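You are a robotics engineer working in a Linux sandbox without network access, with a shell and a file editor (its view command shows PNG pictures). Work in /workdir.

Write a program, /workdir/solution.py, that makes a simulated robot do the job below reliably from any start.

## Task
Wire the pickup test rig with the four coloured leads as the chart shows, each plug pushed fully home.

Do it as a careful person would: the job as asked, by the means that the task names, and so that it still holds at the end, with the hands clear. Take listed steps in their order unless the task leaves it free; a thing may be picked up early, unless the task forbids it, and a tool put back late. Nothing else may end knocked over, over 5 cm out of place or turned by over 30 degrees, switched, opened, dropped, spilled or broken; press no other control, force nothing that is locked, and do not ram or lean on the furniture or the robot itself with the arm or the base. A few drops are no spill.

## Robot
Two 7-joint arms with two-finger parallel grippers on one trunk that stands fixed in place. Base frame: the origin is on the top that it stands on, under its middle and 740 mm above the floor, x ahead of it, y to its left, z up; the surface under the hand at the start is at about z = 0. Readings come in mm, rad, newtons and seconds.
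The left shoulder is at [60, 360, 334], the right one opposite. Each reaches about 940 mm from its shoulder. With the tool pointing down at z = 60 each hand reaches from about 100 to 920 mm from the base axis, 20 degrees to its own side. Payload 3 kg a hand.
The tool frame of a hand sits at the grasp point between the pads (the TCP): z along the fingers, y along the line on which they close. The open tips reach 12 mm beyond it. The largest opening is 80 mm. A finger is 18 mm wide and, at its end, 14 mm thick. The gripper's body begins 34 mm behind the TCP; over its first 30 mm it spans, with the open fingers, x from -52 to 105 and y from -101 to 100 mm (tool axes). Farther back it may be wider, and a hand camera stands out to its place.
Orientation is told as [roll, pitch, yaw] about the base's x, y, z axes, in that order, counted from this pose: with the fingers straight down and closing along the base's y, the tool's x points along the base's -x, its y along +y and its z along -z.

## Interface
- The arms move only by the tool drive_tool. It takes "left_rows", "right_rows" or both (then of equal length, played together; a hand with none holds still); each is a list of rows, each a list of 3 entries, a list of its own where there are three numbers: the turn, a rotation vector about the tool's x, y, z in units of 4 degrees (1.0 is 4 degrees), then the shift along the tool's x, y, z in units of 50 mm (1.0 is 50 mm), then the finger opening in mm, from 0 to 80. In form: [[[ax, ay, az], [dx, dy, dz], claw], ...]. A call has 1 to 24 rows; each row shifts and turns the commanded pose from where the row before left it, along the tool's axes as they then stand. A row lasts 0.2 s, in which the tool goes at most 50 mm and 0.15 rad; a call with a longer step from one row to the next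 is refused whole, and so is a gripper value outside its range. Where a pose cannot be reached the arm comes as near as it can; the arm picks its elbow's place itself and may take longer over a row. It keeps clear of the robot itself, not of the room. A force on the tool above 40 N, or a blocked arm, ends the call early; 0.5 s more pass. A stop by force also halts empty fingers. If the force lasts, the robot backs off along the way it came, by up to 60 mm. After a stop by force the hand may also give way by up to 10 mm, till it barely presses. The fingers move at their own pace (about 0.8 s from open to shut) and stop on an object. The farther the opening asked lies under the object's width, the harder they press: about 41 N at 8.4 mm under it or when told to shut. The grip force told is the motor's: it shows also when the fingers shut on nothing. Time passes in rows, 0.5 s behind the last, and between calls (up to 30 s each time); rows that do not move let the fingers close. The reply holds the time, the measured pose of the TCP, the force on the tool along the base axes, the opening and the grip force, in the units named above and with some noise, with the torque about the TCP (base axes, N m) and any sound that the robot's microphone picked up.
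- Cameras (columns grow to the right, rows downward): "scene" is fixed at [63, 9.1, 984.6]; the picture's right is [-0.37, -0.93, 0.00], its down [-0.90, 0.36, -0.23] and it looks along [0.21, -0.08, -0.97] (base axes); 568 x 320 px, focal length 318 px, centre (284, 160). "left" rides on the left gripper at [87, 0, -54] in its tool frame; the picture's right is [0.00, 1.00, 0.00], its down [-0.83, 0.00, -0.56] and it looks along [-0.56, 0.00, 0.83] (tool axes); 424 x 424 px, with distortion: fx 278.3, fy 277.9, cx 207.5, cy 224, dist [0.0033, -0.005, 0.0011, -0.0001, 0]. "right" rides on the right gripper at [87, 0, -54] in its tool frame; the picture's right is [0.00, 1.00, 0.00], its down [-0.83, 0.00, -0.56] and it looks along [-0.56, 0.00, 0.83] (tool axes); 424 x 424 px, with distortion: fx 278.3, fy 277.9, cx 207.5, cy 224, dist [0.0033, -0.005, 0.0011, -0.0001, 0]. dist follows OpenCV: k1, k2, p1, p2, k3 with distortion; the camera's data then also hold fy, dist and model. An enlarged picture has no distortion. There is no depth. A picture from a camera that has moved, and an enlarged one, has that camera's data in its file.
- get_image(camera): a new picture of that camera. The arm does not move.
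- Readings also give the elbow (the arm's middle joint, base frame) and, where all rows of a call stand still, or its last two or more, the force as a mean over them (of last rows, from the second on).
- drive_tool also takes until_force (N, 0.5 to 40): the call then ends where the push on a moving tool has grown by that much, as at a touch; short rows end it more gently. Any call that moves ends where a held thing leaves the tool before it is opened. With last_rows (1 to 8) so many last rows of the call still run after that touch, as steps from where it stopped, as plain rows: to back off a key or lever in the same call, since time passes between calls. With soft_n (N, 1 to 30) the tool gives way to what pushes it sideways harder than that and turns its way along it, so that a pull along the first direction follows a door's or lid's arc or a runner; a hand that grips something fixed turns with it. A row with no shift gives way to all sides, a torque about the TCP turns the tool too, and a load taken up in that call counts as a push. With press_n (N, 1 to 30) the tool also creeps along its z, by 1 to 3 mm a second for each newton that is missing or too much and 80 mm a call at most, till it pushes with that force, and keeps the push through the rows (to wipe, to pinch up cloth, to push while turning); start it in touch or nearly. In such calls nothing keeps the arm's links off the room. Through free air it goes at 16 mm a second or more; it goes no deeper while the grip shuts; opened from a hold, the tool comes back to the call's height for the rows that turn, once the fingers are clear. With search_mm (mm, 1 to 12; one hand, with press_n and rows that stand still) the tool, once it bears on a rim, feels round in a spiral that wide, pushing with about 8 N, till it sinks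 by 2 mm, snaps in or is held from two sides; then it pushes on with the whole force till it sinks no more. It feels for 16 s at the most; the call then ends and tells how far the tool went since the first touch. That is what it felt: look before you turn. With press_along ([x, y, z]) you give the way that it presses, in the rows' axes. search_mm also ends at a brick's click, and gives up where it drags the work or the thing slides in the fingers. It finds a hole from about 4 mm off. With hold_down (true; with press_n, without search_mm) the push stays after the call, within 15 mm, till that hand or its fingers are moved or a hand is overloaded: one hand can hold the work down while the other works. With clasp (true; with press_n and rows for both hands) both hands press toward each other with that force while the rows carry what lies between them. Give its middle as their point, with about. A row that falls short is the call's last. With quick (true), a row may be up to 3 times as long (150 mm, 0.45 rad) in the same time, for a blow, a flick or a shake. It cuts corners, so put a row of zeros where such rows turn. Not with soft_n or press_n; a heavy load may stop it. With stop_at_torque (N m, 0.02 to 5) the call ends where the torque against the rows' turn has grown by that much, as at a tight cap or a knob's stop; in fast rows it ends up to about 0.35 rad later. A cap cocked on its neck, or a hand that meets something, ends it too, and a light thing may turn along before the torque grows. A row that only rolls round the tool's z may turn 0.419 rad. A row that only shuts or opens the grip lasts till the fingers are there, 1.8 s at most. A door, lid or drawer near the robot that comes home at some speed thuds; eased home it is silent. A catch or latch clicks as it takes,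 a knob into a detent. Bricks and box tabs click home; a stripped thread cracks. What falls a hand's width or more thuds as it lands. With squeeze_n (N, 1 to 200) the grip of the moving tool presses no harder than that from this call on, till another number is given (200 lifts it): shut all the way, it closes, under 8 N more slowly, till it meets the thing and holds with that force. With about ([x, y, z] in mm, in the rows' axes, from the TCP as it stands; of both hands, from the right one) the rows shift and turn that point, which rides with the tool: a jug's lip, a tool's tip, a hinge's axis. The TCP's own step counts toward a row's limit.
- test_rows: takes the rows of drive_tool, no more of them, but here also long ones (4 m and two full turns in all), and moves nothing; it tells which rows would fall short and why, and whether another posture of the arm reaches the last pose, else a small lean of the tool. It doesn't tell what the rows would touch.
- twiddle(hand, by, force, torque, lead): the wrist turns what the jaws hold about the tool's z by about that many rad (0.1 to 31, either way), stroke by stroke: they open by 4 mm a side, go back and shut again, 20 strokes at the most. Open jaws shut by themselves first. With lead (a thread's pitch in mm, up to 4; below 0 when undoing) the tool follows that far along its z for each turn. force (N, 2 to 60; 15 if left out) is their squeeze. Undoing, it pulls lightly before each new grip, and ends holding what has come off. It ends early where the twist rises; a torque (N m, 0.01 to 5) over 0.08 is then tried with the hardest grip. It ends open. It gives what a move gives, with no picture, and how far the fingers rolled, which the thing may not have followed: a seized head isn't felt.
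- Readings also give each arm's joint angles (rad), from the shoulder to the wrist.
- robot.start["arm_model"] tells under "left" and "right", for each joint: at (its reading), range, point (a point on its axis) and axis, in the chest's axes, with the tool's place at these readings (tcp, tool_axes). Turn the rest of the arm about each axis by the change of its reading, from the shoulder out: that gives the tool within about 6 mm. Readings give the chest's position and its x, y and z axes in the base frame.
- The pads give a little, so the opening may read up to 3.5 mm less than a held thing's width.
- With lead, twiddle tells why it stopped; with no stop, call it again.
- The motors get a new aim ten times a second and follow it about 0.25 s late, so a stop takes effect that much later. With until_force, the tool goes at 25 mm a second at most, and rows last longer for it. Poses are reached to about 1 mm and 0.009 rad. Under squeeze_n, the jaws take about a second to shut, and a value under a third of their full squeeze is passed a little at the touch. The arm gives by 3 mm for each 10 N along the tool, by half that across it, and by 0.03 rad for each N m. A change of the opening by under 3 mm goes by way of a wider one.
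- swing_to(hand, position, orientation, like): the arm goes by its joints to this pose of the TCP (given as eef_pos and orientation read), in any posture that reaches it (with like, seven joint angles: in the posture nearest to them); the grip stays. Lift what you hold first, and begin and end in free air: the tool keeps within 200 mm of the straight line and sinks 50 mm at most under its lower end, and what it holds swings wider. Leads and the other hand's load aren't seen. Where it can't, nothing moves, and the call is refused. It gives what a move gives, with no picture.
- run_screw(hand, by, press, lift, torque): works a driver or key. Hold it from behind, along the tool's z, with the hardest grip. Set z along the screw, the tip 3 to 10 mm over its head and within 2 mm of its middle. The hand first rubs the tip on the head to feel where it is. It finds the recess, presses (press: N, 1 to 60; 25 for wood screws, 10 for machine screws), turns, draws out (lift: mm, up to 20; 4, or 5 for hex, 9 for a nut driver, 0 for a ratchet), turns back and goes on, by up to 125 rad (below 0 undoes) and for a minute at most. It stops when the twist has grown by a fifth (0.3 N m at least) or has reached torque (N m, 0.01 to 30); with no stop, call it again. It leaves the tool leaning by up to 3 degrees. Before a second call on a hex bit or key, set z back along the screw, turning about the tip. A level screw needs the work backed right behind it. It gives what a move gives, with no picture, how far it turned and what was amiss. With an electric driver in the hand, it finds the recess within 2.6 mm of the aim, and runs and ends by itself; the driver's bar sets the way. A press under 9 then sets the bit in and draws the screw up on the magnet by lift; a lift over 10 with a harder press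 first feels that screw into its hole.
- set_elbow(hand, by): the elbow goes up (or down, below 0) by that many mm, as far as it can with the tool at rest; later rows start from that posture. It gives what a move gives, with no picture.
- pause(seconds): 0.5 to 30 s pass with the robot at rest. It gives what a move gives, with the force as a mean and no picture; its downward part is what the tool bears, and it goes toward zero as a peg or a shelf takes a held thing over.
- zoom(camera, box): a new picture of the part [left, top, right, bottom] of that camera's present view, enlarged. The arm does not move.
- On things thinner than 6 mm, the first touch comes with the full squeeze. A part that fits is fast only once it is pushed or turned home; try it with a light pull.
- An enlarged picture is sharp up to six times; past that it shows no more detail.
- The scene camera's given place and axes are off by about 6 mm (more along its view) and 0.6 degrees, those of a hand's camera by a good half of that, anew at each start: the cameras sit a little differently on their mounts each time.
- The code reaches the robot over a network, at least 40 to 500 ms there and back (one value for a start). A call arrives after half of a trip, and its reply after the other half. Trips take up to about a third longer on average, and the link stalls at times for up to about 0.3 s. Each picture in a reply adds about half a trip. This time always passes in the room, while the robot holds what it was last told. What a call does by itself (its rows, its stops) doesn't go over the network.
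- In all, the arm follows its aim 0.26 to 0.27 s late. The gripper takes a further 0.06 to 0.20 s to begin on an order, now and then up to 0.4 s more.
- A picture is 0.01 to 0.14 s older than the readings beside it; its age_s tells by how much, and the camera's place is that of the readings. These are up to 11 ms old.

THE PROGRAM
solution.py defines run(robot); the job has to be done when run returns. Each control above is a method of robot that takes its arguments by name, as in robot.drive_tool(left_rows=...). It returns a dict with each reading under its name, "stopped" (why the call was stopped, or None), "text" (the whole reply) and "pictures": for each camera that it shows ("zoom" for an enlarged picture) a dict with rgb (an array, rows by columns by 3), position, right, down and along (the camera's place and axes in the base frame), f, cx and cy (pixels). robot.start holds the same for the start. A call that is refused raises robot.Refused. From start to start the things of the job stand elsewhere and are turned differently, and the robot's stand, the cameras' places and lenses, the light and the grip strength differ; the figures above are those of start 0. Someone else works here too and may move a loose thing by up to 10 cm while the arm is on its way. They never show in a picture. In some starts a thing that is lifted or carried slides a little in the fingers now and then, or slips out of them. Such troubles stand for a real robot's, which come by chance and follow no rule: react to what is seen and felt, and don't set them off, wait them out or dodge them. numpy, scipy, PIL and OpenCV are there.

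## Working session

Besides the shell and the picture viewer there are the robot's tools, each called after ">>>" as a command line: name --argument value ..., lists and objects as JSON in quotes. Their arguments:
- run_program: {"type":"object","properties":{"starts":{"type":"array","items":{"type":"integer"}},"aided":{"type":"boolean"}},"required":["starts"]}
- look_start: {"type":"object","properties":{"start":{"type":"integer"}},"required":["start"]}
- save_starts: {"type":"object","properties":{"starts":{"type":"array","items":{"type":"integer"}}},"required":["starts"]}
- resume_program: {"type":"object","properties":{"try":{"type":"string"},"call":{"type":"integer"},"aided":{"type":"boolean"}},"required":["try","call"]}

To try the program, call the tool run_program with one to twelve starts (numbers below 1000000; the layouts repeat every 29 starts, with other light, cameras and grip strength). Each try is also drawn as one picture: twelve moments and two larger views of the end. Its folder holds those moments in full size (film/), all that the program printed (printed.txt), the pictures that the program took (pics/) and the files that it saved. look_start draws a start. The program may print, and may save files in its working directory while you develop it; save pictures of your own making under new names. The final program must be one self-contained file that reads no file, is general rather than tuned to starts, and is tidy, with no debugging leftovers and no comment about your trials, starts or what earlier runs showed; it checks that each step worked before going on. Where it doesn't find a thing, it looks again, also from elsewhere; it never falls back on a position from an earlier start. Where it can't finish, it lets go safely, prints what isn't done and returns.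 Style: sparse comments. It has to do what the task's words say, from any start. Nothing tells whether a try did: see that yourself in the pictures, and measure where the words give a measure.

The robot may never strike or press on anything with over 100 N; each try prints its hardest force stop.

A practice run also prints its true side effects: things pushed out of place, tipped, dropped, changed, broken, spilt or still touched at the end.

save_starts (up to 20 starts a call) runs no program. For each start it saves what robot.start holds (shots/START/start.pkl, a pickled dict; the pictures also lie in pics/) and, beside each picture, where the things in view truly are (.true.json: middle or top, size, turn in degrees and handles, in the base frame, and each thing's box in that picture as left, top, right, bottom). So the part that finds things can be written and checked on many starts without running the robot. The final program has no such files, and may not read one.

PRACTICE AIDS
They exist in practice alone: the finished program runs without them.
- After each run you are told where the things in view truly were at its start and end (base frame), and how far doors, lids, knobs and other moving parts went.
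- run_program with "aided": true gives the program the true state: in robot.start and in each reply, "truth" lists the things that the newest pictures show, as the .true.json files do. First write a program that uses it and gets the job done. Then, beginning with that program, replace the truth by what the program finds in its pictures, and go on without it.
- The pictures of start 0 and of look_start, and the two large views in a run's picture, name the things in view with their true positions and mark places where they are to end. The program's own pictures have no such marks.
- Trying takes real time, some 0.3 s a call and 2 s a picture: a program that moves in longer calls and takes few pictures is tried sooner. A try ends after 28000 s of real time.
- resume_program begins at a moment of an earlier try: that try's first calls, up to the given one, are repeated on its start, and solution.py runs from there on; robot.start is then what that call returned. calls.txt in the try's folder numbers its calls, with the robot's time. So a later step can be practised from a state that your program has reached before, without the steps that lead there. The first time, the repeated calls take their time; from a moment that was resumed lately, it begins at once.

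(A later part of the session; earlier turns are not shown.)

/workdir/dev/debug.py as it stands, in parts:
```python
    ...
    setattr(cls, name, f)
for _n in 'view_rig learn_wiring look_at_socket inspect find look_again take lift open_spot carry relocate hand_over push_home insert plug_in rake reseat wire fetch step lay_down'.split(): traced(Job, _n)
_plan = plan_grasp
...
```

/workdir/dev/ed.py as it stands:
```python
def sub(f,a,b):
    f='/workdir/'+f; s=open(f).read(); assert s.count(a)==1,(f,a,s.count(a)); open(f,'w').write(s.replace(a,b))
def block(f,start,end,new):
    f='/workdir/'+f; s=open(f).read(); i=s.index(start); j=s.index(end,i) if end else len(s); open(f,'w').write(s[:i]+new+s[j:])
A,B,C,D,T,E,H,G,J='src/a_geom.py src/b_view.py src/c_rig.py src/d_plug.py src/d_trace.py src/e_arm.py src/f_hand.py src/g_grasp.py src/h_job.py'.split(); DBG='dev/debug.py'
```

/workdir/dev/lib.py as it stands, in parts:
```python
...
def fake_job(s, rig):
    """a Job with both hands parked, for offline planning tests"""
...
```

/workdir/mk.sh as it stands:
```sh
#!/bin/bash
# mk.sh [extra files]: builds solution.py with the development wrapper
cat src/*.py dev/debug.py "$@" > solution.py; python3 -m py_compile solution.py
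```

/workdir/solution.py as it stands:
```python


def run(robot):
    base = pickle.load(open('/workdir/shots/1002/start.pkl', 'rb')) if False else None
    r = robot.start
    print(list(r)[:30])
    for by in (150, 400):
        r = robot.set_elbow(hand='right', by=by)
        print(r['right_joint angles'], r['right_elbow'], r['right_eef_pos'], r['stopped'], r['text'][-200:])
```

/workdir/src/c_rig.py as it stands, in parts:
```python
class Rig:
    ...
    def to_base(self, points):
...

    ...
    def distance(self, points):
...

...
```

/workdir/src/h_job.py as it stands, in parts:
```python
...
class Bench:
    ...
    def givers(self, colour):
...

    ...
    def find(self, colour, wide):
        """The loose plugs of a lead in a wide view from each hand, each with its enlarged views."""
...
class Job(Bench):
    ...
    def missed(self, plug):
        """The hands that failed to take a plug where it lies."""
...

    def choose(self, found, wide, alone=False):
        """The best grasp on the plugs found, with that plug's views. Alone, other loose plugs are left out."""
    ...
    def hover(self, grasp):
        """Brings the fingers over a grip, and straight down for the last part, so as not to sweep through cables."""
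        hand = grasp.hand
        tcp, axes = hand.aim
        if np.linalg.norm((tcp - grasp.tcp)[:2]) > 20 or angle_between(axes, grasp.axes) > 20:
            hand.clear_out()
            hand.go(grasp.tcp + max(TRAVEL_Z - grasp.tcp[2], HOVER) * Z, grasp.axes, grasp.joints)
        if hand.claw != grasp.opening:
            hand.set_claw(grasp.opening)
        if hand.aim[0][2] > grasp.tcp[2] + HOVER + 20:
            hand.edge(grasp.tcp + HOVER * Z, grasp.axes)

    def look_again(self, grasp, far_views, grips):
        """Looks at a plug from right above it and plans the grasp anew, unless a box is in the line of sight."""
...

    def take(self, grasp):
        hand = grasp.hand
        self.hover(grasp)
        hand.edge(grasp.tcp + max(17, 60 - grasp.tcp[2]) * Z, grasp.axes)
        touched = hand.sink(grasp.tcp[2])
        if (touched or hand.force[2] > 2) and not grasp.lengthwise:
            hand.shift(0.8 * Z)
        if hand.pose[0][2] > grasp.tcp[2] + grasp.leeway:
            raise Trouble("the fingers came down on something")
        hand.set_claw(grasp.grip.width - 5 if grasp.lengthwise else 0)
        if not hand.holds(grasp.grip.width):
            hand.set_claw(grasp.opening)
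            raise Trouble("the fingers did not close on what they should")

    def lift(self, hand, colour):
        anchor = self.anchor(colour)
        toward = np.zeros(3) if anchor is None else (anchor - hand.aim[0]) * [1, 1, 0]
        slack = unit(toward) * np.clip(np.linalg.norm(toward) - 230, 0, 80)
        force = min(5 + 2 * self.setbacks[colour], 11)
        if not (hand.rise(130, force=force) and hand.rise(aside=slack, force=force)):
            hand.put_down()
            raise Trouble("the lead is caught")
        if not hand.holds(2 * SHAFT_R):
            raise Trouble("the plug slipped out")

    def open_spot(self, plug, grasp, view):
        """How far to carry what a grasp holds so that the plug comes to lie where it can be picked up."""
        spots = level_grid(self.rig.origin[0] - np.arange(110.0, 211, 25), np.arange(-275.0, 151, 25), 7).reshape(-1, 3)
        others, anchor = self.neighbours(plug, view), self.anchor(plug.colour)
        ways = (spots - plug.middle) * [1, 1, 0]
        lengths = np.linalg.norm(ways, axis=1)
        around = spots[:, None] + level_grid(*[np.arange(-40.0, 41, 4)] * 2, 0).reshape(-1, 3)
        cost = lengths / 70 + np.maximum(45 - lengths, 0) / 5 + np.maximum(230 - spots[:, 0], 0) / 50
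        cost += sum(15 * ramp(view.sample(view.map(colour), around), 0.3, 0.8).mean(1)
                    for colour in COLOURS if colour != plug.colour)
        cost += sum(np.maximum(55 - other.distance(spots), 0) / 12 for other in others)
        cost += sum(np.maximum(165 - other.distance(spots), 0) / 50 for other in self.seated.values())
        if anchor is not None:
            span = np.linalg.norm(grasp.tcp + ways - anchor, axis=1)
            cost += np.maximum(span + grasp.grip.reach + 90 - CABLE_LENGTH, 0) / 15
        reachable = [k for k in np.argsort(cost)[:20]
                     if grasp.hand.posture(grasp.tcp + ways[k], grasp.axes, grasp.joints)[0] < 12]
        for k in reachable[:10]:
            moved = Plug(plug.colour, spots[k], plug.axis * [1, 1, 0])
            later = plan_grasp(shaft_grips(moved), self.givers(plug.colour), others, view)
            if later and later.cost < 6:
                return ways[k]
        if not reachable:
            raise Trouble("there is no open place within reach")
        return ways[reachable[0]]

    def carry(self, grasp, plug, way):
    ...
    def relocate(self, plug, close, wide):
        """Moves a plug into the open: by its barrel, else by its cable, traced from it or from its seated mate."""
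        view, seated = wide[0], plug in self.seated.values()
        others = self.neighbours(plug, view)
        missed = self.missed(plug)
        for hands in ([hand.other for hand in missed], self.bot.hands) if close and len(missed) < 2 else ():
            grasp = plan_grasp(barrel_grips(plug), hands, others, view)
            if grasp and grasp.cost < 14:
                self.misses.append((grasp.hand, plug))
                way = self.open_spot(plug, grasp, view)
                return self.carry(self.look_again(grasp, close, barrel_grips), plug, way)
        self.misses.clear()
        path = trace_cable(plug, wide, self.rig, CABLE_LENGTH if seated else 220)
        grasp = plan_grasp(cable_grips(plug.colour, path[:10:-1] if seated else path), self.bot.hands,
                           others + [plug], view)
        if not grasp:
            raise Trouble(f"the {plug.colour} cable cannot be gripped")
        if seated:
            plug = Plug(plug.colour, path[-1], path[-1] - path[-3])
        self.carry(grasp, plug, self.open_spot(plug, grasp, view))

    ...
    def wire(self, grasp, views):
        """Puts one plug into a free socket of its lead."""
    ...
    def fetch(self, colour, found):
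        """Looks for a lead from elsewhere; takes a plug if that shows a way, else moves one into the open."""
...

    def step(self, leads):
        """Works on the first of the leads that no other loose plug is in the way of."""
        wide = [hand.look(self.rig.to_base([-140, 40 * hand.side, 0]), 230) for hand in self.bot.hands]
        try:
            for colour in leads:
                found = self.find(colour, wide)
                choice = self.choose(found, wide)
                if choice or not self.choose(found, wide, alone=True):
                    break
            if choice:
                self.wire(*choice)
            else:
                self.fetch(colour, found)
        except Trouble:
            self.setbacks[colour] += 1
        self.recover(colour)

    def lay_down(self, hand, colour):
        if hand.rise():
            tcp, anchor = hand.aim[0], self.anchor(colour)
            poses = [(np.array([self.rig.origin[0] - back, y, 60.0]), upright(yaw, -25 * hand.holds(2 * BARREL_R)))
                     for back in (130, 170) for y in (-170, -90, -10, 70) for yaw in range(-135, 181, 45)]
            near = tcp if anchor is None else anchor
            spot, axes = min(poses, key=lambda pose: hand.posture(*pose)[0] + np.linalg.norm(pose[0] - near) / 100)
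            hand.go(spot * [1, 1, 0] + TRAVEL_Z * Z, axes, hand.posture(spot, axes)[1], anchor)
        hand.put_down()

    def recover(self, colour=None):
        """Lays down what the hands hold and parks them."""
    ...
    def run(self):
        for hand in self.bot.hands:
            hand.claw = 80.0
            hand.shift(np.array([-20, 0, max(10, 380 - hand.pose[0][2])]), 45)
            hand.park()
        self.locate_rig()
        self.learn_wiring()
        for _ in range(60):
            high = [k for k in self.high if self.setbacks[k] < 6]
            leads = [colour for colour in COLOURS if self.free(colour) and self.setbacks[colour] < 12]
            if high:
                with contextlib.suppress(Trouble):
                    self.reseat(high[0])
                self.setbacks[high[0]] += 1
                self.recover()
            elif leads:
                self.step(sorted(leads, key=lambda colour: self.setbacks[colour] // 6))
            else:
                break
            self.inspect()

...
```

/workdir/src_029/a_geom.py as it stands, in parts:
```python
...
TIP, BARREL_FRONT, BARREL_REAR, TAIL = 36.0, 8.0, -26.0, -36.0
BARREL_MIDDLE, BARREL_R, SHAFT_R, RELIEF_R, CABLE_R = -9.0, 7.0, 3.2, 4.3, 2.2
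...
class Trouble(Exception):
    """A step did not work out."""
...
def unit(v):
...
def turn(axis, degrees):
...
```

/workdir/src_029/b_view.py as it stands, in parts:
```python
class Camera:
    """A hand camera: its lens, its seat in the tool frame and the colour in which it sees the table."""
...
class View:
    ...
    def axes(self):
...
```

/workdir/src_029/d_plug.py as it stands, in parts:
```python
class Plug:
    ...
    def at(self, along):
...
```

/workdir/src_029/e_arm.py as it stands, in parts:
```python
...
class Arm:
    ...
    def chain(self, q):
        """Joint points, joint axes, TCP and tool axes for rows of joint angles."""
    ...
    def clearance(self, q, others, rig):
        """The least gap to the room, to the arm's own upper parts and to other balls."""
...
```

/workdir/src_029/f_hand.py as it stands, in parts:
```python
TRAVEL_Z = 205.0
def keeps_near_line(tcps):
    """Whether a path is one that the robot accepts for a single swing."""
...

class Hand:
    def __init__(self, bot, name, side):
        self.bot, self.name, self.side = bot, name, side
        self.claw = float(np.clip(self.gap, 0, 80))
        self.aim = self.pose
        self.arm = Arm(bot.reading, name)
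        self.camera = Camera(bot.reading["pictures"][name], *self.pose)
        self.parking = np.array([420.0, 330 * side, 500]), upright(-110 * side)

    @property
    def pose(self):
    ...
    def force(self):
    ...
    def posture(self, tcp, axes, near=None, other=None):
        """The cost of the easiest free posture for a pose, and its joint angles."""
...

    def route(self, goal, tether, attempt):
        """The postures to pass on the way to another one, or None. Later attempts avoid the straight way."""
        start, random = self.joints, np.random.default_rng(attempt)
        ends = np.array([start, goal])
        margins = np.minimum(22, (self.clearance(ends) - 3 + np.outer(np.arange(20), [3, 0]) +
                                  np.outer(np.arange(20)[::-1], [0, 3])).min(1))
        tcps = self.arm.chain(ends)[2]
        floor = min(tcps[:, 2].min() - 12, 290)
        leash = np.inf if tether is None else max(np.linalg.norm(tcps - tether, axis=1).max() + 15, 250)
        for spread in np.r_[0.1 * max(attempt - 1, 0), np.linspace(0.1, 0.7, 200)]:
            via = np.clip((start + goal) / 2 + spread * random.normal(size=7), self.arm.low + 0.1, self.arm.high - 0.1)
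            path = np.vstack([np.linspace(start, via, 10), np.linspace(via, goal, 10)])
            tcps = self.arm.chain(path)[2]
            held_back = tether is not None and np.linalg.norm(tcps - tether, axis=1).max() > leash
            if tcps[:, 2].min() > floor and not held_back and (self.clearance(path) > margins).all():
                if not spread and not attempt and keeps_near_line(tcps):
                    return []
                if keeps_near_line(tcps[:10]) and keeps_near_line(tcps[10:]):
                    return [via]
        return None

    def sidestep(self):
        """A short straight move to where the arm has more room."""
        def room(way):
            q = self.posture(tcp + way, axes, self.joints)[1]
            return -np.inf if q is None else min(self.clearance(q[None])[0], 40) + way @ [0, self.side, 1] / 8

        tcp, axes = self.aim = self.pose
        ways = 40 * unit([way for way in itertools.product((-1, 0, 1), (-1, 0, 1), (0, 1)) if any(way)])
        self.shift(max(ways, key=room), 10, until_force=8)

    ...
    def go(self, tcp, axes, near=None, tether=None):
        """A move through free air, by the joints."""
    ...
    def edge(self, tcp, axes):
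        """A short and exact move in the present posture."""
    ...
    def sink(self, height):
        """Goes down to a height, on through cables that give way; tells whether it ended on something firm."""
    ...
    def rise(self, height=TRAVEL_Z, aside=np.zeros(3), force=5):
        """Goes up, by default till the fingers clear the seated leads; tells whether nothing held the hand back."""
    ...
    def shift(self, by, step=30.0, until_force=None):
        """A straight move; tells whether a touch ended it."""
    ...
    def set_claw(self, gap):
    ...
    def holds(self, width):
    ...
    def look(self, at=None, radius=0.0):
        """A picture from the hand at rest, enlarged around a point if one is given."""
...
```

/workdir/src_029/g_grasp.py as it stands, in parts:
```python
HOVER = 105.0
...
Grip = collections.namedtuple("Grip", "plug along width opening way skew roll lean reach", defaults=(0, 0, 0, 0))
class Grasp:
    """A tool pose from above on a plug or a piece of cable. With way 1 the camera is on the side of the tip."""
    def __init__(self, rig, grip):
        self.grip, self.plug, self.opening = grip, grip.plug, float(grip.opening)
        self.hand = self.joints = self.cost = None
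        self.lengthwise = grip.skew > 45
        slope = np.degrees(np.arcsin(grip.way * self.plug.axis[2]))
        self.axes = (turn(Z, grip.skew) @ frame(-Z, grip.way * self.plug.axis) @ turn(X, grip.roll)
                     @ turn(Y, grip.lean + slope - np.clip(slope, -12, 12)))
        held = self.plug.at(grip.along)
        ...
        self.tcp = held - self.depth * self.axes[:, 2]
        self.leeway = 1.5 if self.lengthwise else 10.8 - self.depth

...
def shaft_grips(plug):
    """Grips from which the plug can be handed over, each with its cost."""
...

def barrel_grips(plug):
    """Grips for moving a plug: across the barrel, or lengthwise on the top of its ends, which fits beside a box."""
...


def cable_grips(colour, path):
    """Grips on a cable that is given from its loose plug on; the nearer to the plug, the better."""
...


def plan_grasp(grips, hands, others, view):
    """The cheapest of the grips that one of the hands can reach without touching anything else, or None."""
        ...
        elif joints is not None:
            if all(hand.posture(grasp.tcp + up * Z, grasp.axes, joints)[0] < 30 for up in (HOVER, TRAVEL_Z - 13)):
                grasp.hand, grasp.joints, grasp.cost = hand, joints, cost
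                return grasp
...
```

```bash
cd /workdir && cp -r src src_030 && python3 - <<'EOF'
exec(open('dev/ed.py').read())
block(H, '    def route(self, goal, tether, attempt):', '    def sidestep(self):', '''    def follows(self, corners, axes, joints):
        """Whether the tool can go in straight lines through these places without the arm having to twist."""
        for start, end in zip(corners, corners[1:]):
            for tcp in np.linspace(start, end, int(np.linalg.norm(end - start) / 50) + 2)[1:]:
                cost, joints = self.posture(tcp, axes, joints)
                if cost > 9:
                    return False
        return True

    def route(self, goal, tether, attempt):
        """The postures to pass on the way to another one, or None. Later attempts avoid the straight way."""
        start, random = self.joints, np.random.default_rng(attempt)
        ends = np.array([start, goal])
        gaps, places = self.clearance(ends), self.arm.chain(ends)[2]
        floor = min(places[:, 2].min() - 12, 290)
        leash = None if tether is None else max(np.linalg.norm(places - tether, axis=1).max() + 15, 250)
        growth = max(25, 57 / (np.linalg.norm(goal - start) + 1e-3))

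        def free(a, b):
            path = np.linspace(a, b, max(12, int(np.linalg.norm(b - a) / 0.13)))
            tcps = self.arm.chain(path)[2]
            margins = np.minimum(22, (gaps - 3 + growth * np.linalg.norm(path[:, None] - ends, axis=-1)).min(1))
            held_back = leash and np.linalg.norm(tcps - tether, axis=1).max() > leash
            return (tcps[:, 2].min() > floor and not held_back and keeps_near_line(tcps)
                    and (self.clearance(path) > margins).all())

        def around(q, spread):
            return np.clip(q + spread * random.normal(size=7), self.arm.low + 0.1, self.arm.high - 0.1)

        if not attempt and free(start, goal):
            return []
        for spread in np.r_[0.1 * max(attempt - 1, 0), np.linspace(0.1, 0.7, 200)]:
            via = around(ends.mean(0), spread)
            if free(start, via) and free(via, goal):
                return [via]
        ways = [[start]]
        for _ in range(1000):
            target = around(goal + random.uniform() * (start - goal), 0.8)
            way = min(ways, key=lambda way: np.linalg.norm(way[-1] - target))
            via = around(way[-1] + 0.45 * unit(target - way[-1]), 0)
            if free(way[-1], via):
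                if free(via, goal):
                    return way[1:] + [via]
                ways.append(way + [via])
        return None

''')
sub(G, '''            if all(hand.posture(grasp.tcp + up * Z, grasp.axes, joints)[0] < 30 for up in (HOVER, TRAVEL_Z - 13)):
''', '''            if hand.follows([grasp.tcp, grasp.overhead], grasp.axes, joints):
''')
sub(G, '''        self.leeway = 1.5''', '''        self.overhead = self.tcp + max(TRAVEL_Z - self.tcp[2], HOVER) * Z
        self.leeway = 1.5''')
sub(J, 'hand.go(grasp.tcp + max(TRAVEL_Z - grasp.tcp[2], HOVER) * Z, grasp.axes, grasp.joints)', 'hand.go(grasp.overhead, grasp.axes, grasp.joints)')
sub(J, '''        reachable = [k for k in np.argsort(cost)[:20]
                     if grasp.hand.posture(grasp.tcp + ways[k], grasp.axes, grasp.joints)[0] < 12]
        for k in reachable[:10]:
            moved = Plug(plug.colour, spots[k], plug.axis * [1, 1, 0])
            later = plan_grasp(shaft_grips(moved), self.givers(plug.colour), others, view)
            if later and later.cost < 6:
                return ways[k]
''', '''        reachable = []
        for k in np.argsort(cost)[:50]:
            corners = [grasp.tcp, grasp.tcp + ways[k], grasp.overhead + ways[k], grasp.overhead]
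            if len(reachable) < 10 and grasp.hand.follows(corners, grasp.axes, grasp.joints):
                moved = Plug(plug.colour, spots[k], plug.axis * [1, 1, 0])
                later = plan_grasp(shaft_grips(moved), self.givers(plug.colour), others, view)
                if later and later.cost < 6:
                    return ways[k]
                reachable.append(k)
''')
sub(J, '''                way = self.open_spot(plug, grasp, view)
                return self.carry(self.look_again(grasp, close, barrel_grips), plug, way)
''', '''                grasp = self.look_again(grasp, close, grips)
                return self.carry(grasp, plug, self.open_spot(plug, grasp, view))
''')
sub(J, '''        missed = self.missed(plug)
        for hands in''', '''        missed, grips = self.missed(plug), functools.partial(barrel_grips, rig=self.rig)
        for hands in''')
sub(J, 'grasp = plan_grasp(barrel_grips(plug), hands, others, view)', 'grasp = plan_grasp(grips(plug), hands, others, view)')
block(G, 'def barrel_grips(plug):', 'def cable_grips', '''def barrel_grips(plug, rig):
    """Grips for moving a plug: across the barrel, or lengthwise on the top of its ends, which fits beside a box."""
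    grips = [(abs(skew) / 10 + (opening < 26), Grip(plug, BARREL_MIDDLE, 2 * BARREL_R, opening, way, skew))
             for opening, way, skew in itertools.product((26, 21), (1, -1), (0, -15, 15))]
    along_boxes = (rig.yaw - np.degrees(np.arctan2(plug.axis[1], plug.axis[0]))) % 180
    along_boxes = np.clip((along_boxes + 90) % 180, 78, 102)
    options = itertools.product((0, -3, 3, -5, 5, -7, 7, -8.5, 8.5), (90, 83, 97, along_boxes), (1, -1))
    for aside, skew, way in options if abs(plug.axis[2]) < 0.12 else []:
        moved = Plug(plug.colour, plug.middle + aside * np.cross(Z, plug.axis), plug.axis)
        grips.append((2 + abs(aside) / 3 + abs(skew - 90) / 7,
                      Grip(moved, BARREL_MIDDLE, BARREL_FRONT - BARREL_REAR, 44, way, skew)))
    return grips


''')
EOF
cat > dev/t34.py <<'EOF'
exec(open('/workdir/dev/lib.py').read())
rig=Rig(410,-70,0); job=fake_job(1002,rig); h=job.bot.right
for a in (-100,-93,-86,85,97):
    p=Plug('yellow',np.array([370,50,7.]),turn(Z,a)@X); g=[g for c,g in barrel_grips(p,rig)][12+6]
    print(a,g.skew,Grasp(rig,g).axes[:,1])
q=np.array([2.855, 1.403, -1.923, 2.916, 1.187, 1.484, -3.211]); job.bot.reading['right_joint angles']=q
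goal=h.posture(*h.parking)[1]
for a in range(5):
    t=time.time(); r=h.route(goal,None,a); print(None if r is None else len(r),round(time.time()-t,1), r and h.arm.chain(np.array(r))[2].round().tolist())
EOF
python3 dev/t34.py
```

```text
-100 78.0 [-0.37 -0.93  0.  ]
-93 78.0 [-0.26 -0.97  0.  ]
-86 102.0 [ 0.28 -0.96  0.  ]
85 78.0 [0.29 0.96 0.  ]
97 102.0 [-0.33  0.95  0.  ]
14 0.4 [[325.0, -264.0, 216.0], [348.0, -218.0, 232.0], [352.0, -287.0, 207.0], [444.0, -173.0, 331.0], [475.0, -142.0, 374.0], [374.0, 5.0, 418.0], [288.0, 37.0, 327.0], [286.0, 61.0, 294.0], [313.0, -49.0, 240.0], [381.0, -13.0, 293.0], [459.0, 59.0, 408.0], [458.0, 34.0, 339.0], [321.0, 48.0, 260.0], [107.0, 115.0, 294.0]]
13 0.5 [[303.0, -184.0, 243.0], [234.0, -137.0, 256.0], [233.0, -172.0, 226.0], [362.0, -118.0, 259.0], [411.0, -171.0, 261.0], [396.0, -217.0, 220.0], [383.0, -187.0, 269.0], [419.0, -214.0, 292.0], [496.0, -268.0, 284.0], [423.0, -138.0, 286.0], [332.0, -11.0, 316.0], [443.0, -21.0, 376.0], [458.0, 3.0, 386.0]]
11 0.3 [[285.0, -100.0, 232.0], [351.0, -139.0, 241.0], [335.0, -104.0, 201.0], [377.0, -25.0, 239.0], [441.0, -85.0, 281.0], [363.0, -55.0, 282.0], [391.0, -100.0, 280.0], [344.0, -127.0, 252.0], [422.0, -248.0, 268.0], [445.0, -145.0, 351.0], [321.0, -84.0, 221.0]]
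13 0.5 [[354.0, -195.0, 280.0], [397.0, -118.0, 275.0], [464.0, -168.0, 371.0], [503.0, -186.0, 325.0], [574.0, -231.0, 369.0], [545.0, -175.0, 249.0], [644.0, -238.0, 364.0], [672.0, -242.0, 405.0], [675.0, -369.0, 471.0], [584.0, -285.0, 356.0], [518.0, -255.0, 315.0], [412.0, -89.0, 225.0], [335.0, 6.0, 255.0]]
11 0.3 [[205.0, -118.0, 226.0], [278.0, -189.0, 245.0], [303.0, -114.0, 219.0], [398.0, -150.0, 241.0], [433.0, -98.0, 227.0], [437.0, -86.0, 206.0], [536.0, -72.0, 304.0], [488.0, -125.0, 280.0], [525.0, -101.0, 289.0], [461.0, 85.0, 330.0], [423.0, 125.0, 222.0]]
```

```bash
cd /workdir && python3 - <<'EOF'
exec(open('dev/ed.py').read())
sub(G, '''    along_boxes = (rig.yaw - np.degrees(np.arctan2(plug.axis[1], plug.axis[0]))) % 180
    along_boxes = np.clip((along_boxes + 90) % 180, 78, 102)
''', '''    along_boxes = np.clip((rig.yaw - np.degrees(np.arctan2(plug.axis[1], plug.axis[0]))) % 180, 78, 102)
''')
sub(H, '''                if free(via, goal):
                    return way[1:] + [via]
                ways.append(way + [via])
''', '''                ways.append(way + [via])
                if free(via, goal):
                    return shortened(ways[-1] + [goal], free)[1:-1]
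''')
sub(H, '''class Hand:
''', '''def shortened(way, free):
    """A way through postures without those that can be skipped."""
    if len(way) < 3:
        return way
    onward = next(k for k in range(len(way) - 1, 0, -1) if free(way[0], way[k]))
    return way[:1] + shortened(way[onward:], free)


class Hand:
''')
block(J, '    def take(self, grasp):', '    def lift(self, hand, colour):', '''    def close_on(self, grasp, entry):
        """Comes down at an entry, slides from there to the grip and tells whether the fingers got hold of it."""
        hand, slide = grasp.hand, (grasp.tcp - entry) * [1, 1, 0]
        hand.edge(entry + max(17, 60 - entry[2]) * Z, grasp.axes)
        touched = hand.sink(entry[2])
        if (touched or hand.force[2] > 2) and not grasp.lengthwise:
            hand.shift(0.8 * Z)
        if hand.pose[0][2] > entry[2] + grasp.leeway:
            return False
        if slide.any() and hand.shift(slide, 4, until_force=5) and np.linalg.norm(hand.pose[0] - grasp.tcp) > 5:
            return False
        hand.set_claw(grasp.grip.width - 5 if grasp.lengthwise else 0)
        if hand.holds(grasp.grip.width):
            return True
        hand.set_claw(grasp.opening)
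        return False

    def take(self, grasp):
        """Grips from above, or else from beyond the plug's tip, which pushes an overhanging cable aside."""
        self.hover(grasp)
        if self.close_on(grasp, grasp.tcp):
            return
        beyond = Grasp(self.rig, grasp.grip._replace(along=grasp.grip.along + 34))
        lies_flat = abs(grasp.plug.axis[2]) < 0.05 and grasp.plug.middle[2] < 12
        room = lies_flat and not grasp.lengthwise and beyond.clearance(self.rig, self.seated.values()) > 2
        if not (room and grasp.hand.rise(beyond.tcp[2] + HOVER) and self.close_on(grasp, beyond.tcp)):
            raise Trouble("the fingers did not get hold of the lead")

''')
block(J, '    def step(self, leads):', '    def lay_down(', '''    def unblock(self, found, wide, leads):
        """A grasp on a plug of another lead that lies in the way of those found, or None."""
        for colour in leads if self.choose(found, wide, alone=True) else []:
            close = [item for item in self.find(colour, wide)
                     if any(item[0].distance(plug.at(24)) < 35 for plug, _ in found)]
            choice = self.choose(close, wide)
            if choice:
                return choice
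        return None

    def step(self, leads):
        """Works on the first of the leads."""
        wide = [hand.look(self.rig.to_base([-140, 40 * hand.side, 0]), 230) for hand in self.bot.hands]
        colour = leads[0]
        try:
            found = self.find(colour, wide)
            choice = self.choose(found, wide) or self.unblock(found, wide, leads[1:])
            if choice:
                colour = choice[0].plug.colour
                self.wire(*choice)
            else:
                self.fetch(colour, found)
        except Trouble:
            self.setbacks[colour] += 1
        self.recover(colour)

''')
sub(J, 'for _ in range(60):', 'for _ in range(90):')
sub(J, 'self.setbacks[colour] < 12]', 'self.setbacks[colour] < 27]')
sub(J, 'self.setbacks[colour] // 6))', 'self.setbacks[colour] // 9))')
EOF
python3 dev/t34.py; grep -n "8 + 2 \*" src/h_job.py
```

```text
-100 99.9999999999 [-0. -1.  0.]
-93 92.99999999990699 [-0. -1.  0.]
-86 85.99999999991401 [-0. -1.  0.]
85 95.00000000008501 [0. 1. 0.]
97 83.000000000097 [0. 1. 0.]
3 0.6 [[475.0, -142.0, 374.0], [313.0, -49.0, 240.0], [107.0, 115.0, 294.0]]
3 0.5 [[233.0, -172.0, 226.0], [496.0, -268.0, 284.0], [458.0, 3.0, 386.0]]
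3 0.4 [[351.0, -139.0, 241.0], [441.0, -85.0, 281.0], [321.0, -84.0, 221.0]]
4 0.6 [[464.0, -168.0, 371.0], [675.0, -369.0, 471.0], [518.0, -255.0, 315.0], [335.0, 6.0, 255.0]]
2 0.4 [[398.0, -150.0, 241.0], [423.0, 125.0, 222.0]]
194:            if grasp and grasp.cost < 8 + 2 * self.setbacks[plug.colour]:
```

```bash
cd /workdir && python3 - <<'EOF'
exec(open('dev/ed.py').read())
sub(J, 'grasp.cost < 8 + 2 * self.setbacks[plug.colour]:', 'grasp.cost < 8 + 2 * (self.setbacks[plug.colour] % 9):')
sub(J, '''        if not (room and grasp.hand.rise(beyond.tcp[2] + HOVER) and self.close_on(grasp, beyond.tcp)):
''', '''        aside = (beyond.tcp - grasp.tcp) * [1, 1, 0]
        if not (room and grasp.hand.rise(beyond.tcp[2] + HOVER, aside) and self.close_on(grasp, beyond.tcp)):
''')
sub(DBG, "find look_again take lift", "find unblock look_again close_on take lift")
EOF
cat > dev/x4.py <<'EOF'
_cam = Camera.__init__
class Pics(dict):
    def __missing__(s, k): return dict(f=278, cx=212, cy=212, rgb=np.zeros((424, 424, 3)), right=X, down=Y, along=Z, position=Z)
_run = run
def run(robot):
    robot.start['pictures'] = Pics(robot.start['pictures']); _run(robot); print(open('log.txt').read()[-1500:])
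def main(job):
    job.bot.rig = Rig(410, -120, 0); job.recover()
EOF
./mk.sh dev/x4.py
```

```text
(no output)
```

>>> resume_program --try "030_start1002" --call 117

```text
start 1002: the program ran to its end; ended at 210 s after 5 calls; force stops 0; side effects: none; picture: runs/034_start1002/film.png
truly, at the start (base frame, mm): red patch lead middle [264.0, 74.0, 5.0]; red jack plug middle [176.0, -34.0, 7.0], turned -27.0 degrees; red jack plug middle [214.0, -50.0, 7.0], turned -34.0 degrees; yellow patch lead middle [301.0, 125.0, 4.0]; yellow jack plug middle [319.0, -11.0, 7.0], turned -170.0 degrees; yellow jack plug middle [358.0, 1.0, 7.0], turned -162.0 degrees; blue patch lead middle [217.0, -427.0, 3.0]; blue jack plug middle [213.0, -290.0, 7.0], turned -16.0 degrees; blue jack plug middle [253.0, -294.0, 7.0], turned -28.0 degrees; white patch lead middle [288.0, -323.0, 3.0]; white jack plug middle [321.0, -189.0, 7.0], turned -35.0 degrees; white jack plug middle [355.0, -210.0, 7.0], turned 153.0 degrees; wiring chart middle [626.0, -144.0, 133.0], turned -89.0 degrees
truly, at the end (base frame, mm): red patch lead middle [264.0, 74.0, 5.0]; red jack plug middle [176.0, -34.0, 7.0], turned -27.0 degrees; red jack plug middle [214.0, -50.0, 7.0], turned -34.0 degrees; yellow patch lead middle [301.0, 125.0, 4.0]; yellow jack plug middle [319.0, -11.0, 7.0], turned -170.0 degrees; yellow jack plug middle [358.0, 1.0, 7.0], turned -162.0 degrees; blue patch lead middle [217.0, -427.0, 3.0]; blue jack plug middle [213.0, -290.0, 7.0], turned -16.0 degrees; blue jack plug middle [253.0, -294.0, 7.0], turned -28.0 degrees; white patch lead middle [352.0, -286.0, 38.0]; white jack plug middle [410.0, -243.0, 51.0], turned 92.0 degrees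; white jack plug middle [280.0, -150.0, 7.0], turned 22.0 degrees
Not done: no lead is wired.
{}
  1 200.8      . r 0 swing err [-0.  -0.3 -0.2] [ 474.8 -142.   374. ] F [-0.4  0.3  0.2] g 44.3 q [ 2.4  0.5 -2.2  2.3  0.9  1.4 -3. ]
  2 203.1      . r 0 swing err [-0.5 -0.1  0. ] [312.3 -49.4 240.5] F [ 0.9 -0.4 -0.5] g 44.3 q [ 2.   0.2 -1.3  2.2  0.4  1.5 -2.7]
  3 205.7      . r 0 swing err [-0.1  0.3 -0.1] [106.7 115.5 293.5] F [ 0.5 -0.2 -0.6] g 44.3 q [ 1.3  0.1 -0.2  2.2  1.   1.5 -2.3]
  4 208.5      . r 0 swing err [-0.3  0.2  0.3] [ 419.7 -329.8  500.3] F [ 0.1 -0.8 -0.3] g 44.3 q [ 0.  -0.6  0.   2.2  0.   1.5 -1.9]
  5 209.6      . r 1  [ 419.8 -329.6  500.2] F [-0.4 -0.4  0. ] g 79.9 q [ 0.  -0.6  0.   2.2  0.   1.5 -1.9]
  5 209.6 real 11
```

```bash
cd /workdir && ./mk.sh
cat dev/ev.py | head -40
```

```text
# short digest of runs: python3 dev/ev.py 015
import sys,glob,re
for f in sorted(glob.glob(f'/workdir/runs/{sys.argv[1]}_start*/log.txt'),key=lambda f:int(f.split('start')[1].split('/')[0])):
    L=open(f).read().split('\n'); print('==',f.split('/')[-2],L[-2] if len(L)>1 else '')
    col='';last=None
    for l in L:
        if '> find' in l: col=l.split('[')[1].split(']')[0]
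        m=re.match(r'\s*(\d+)\s+\S+ !! (\w+) (.*)',l)
        if m and (m[1],m[3])!=last: print('   ',m[1],col,m[2],m[3][:110]); last=(m[1],m[3])
        if 'REFUSED' in l or 'leant' in l or 'Traceback' in l or 'Error' in l or '> fetch' in l or '> reseat' in l or '> look_at' in l or '> carry' in l or 'pop' in l or 'thud' in l or 'passed its limit' in l or '   trace' in l: print('   *',col,l[:10],l[-110:])
```

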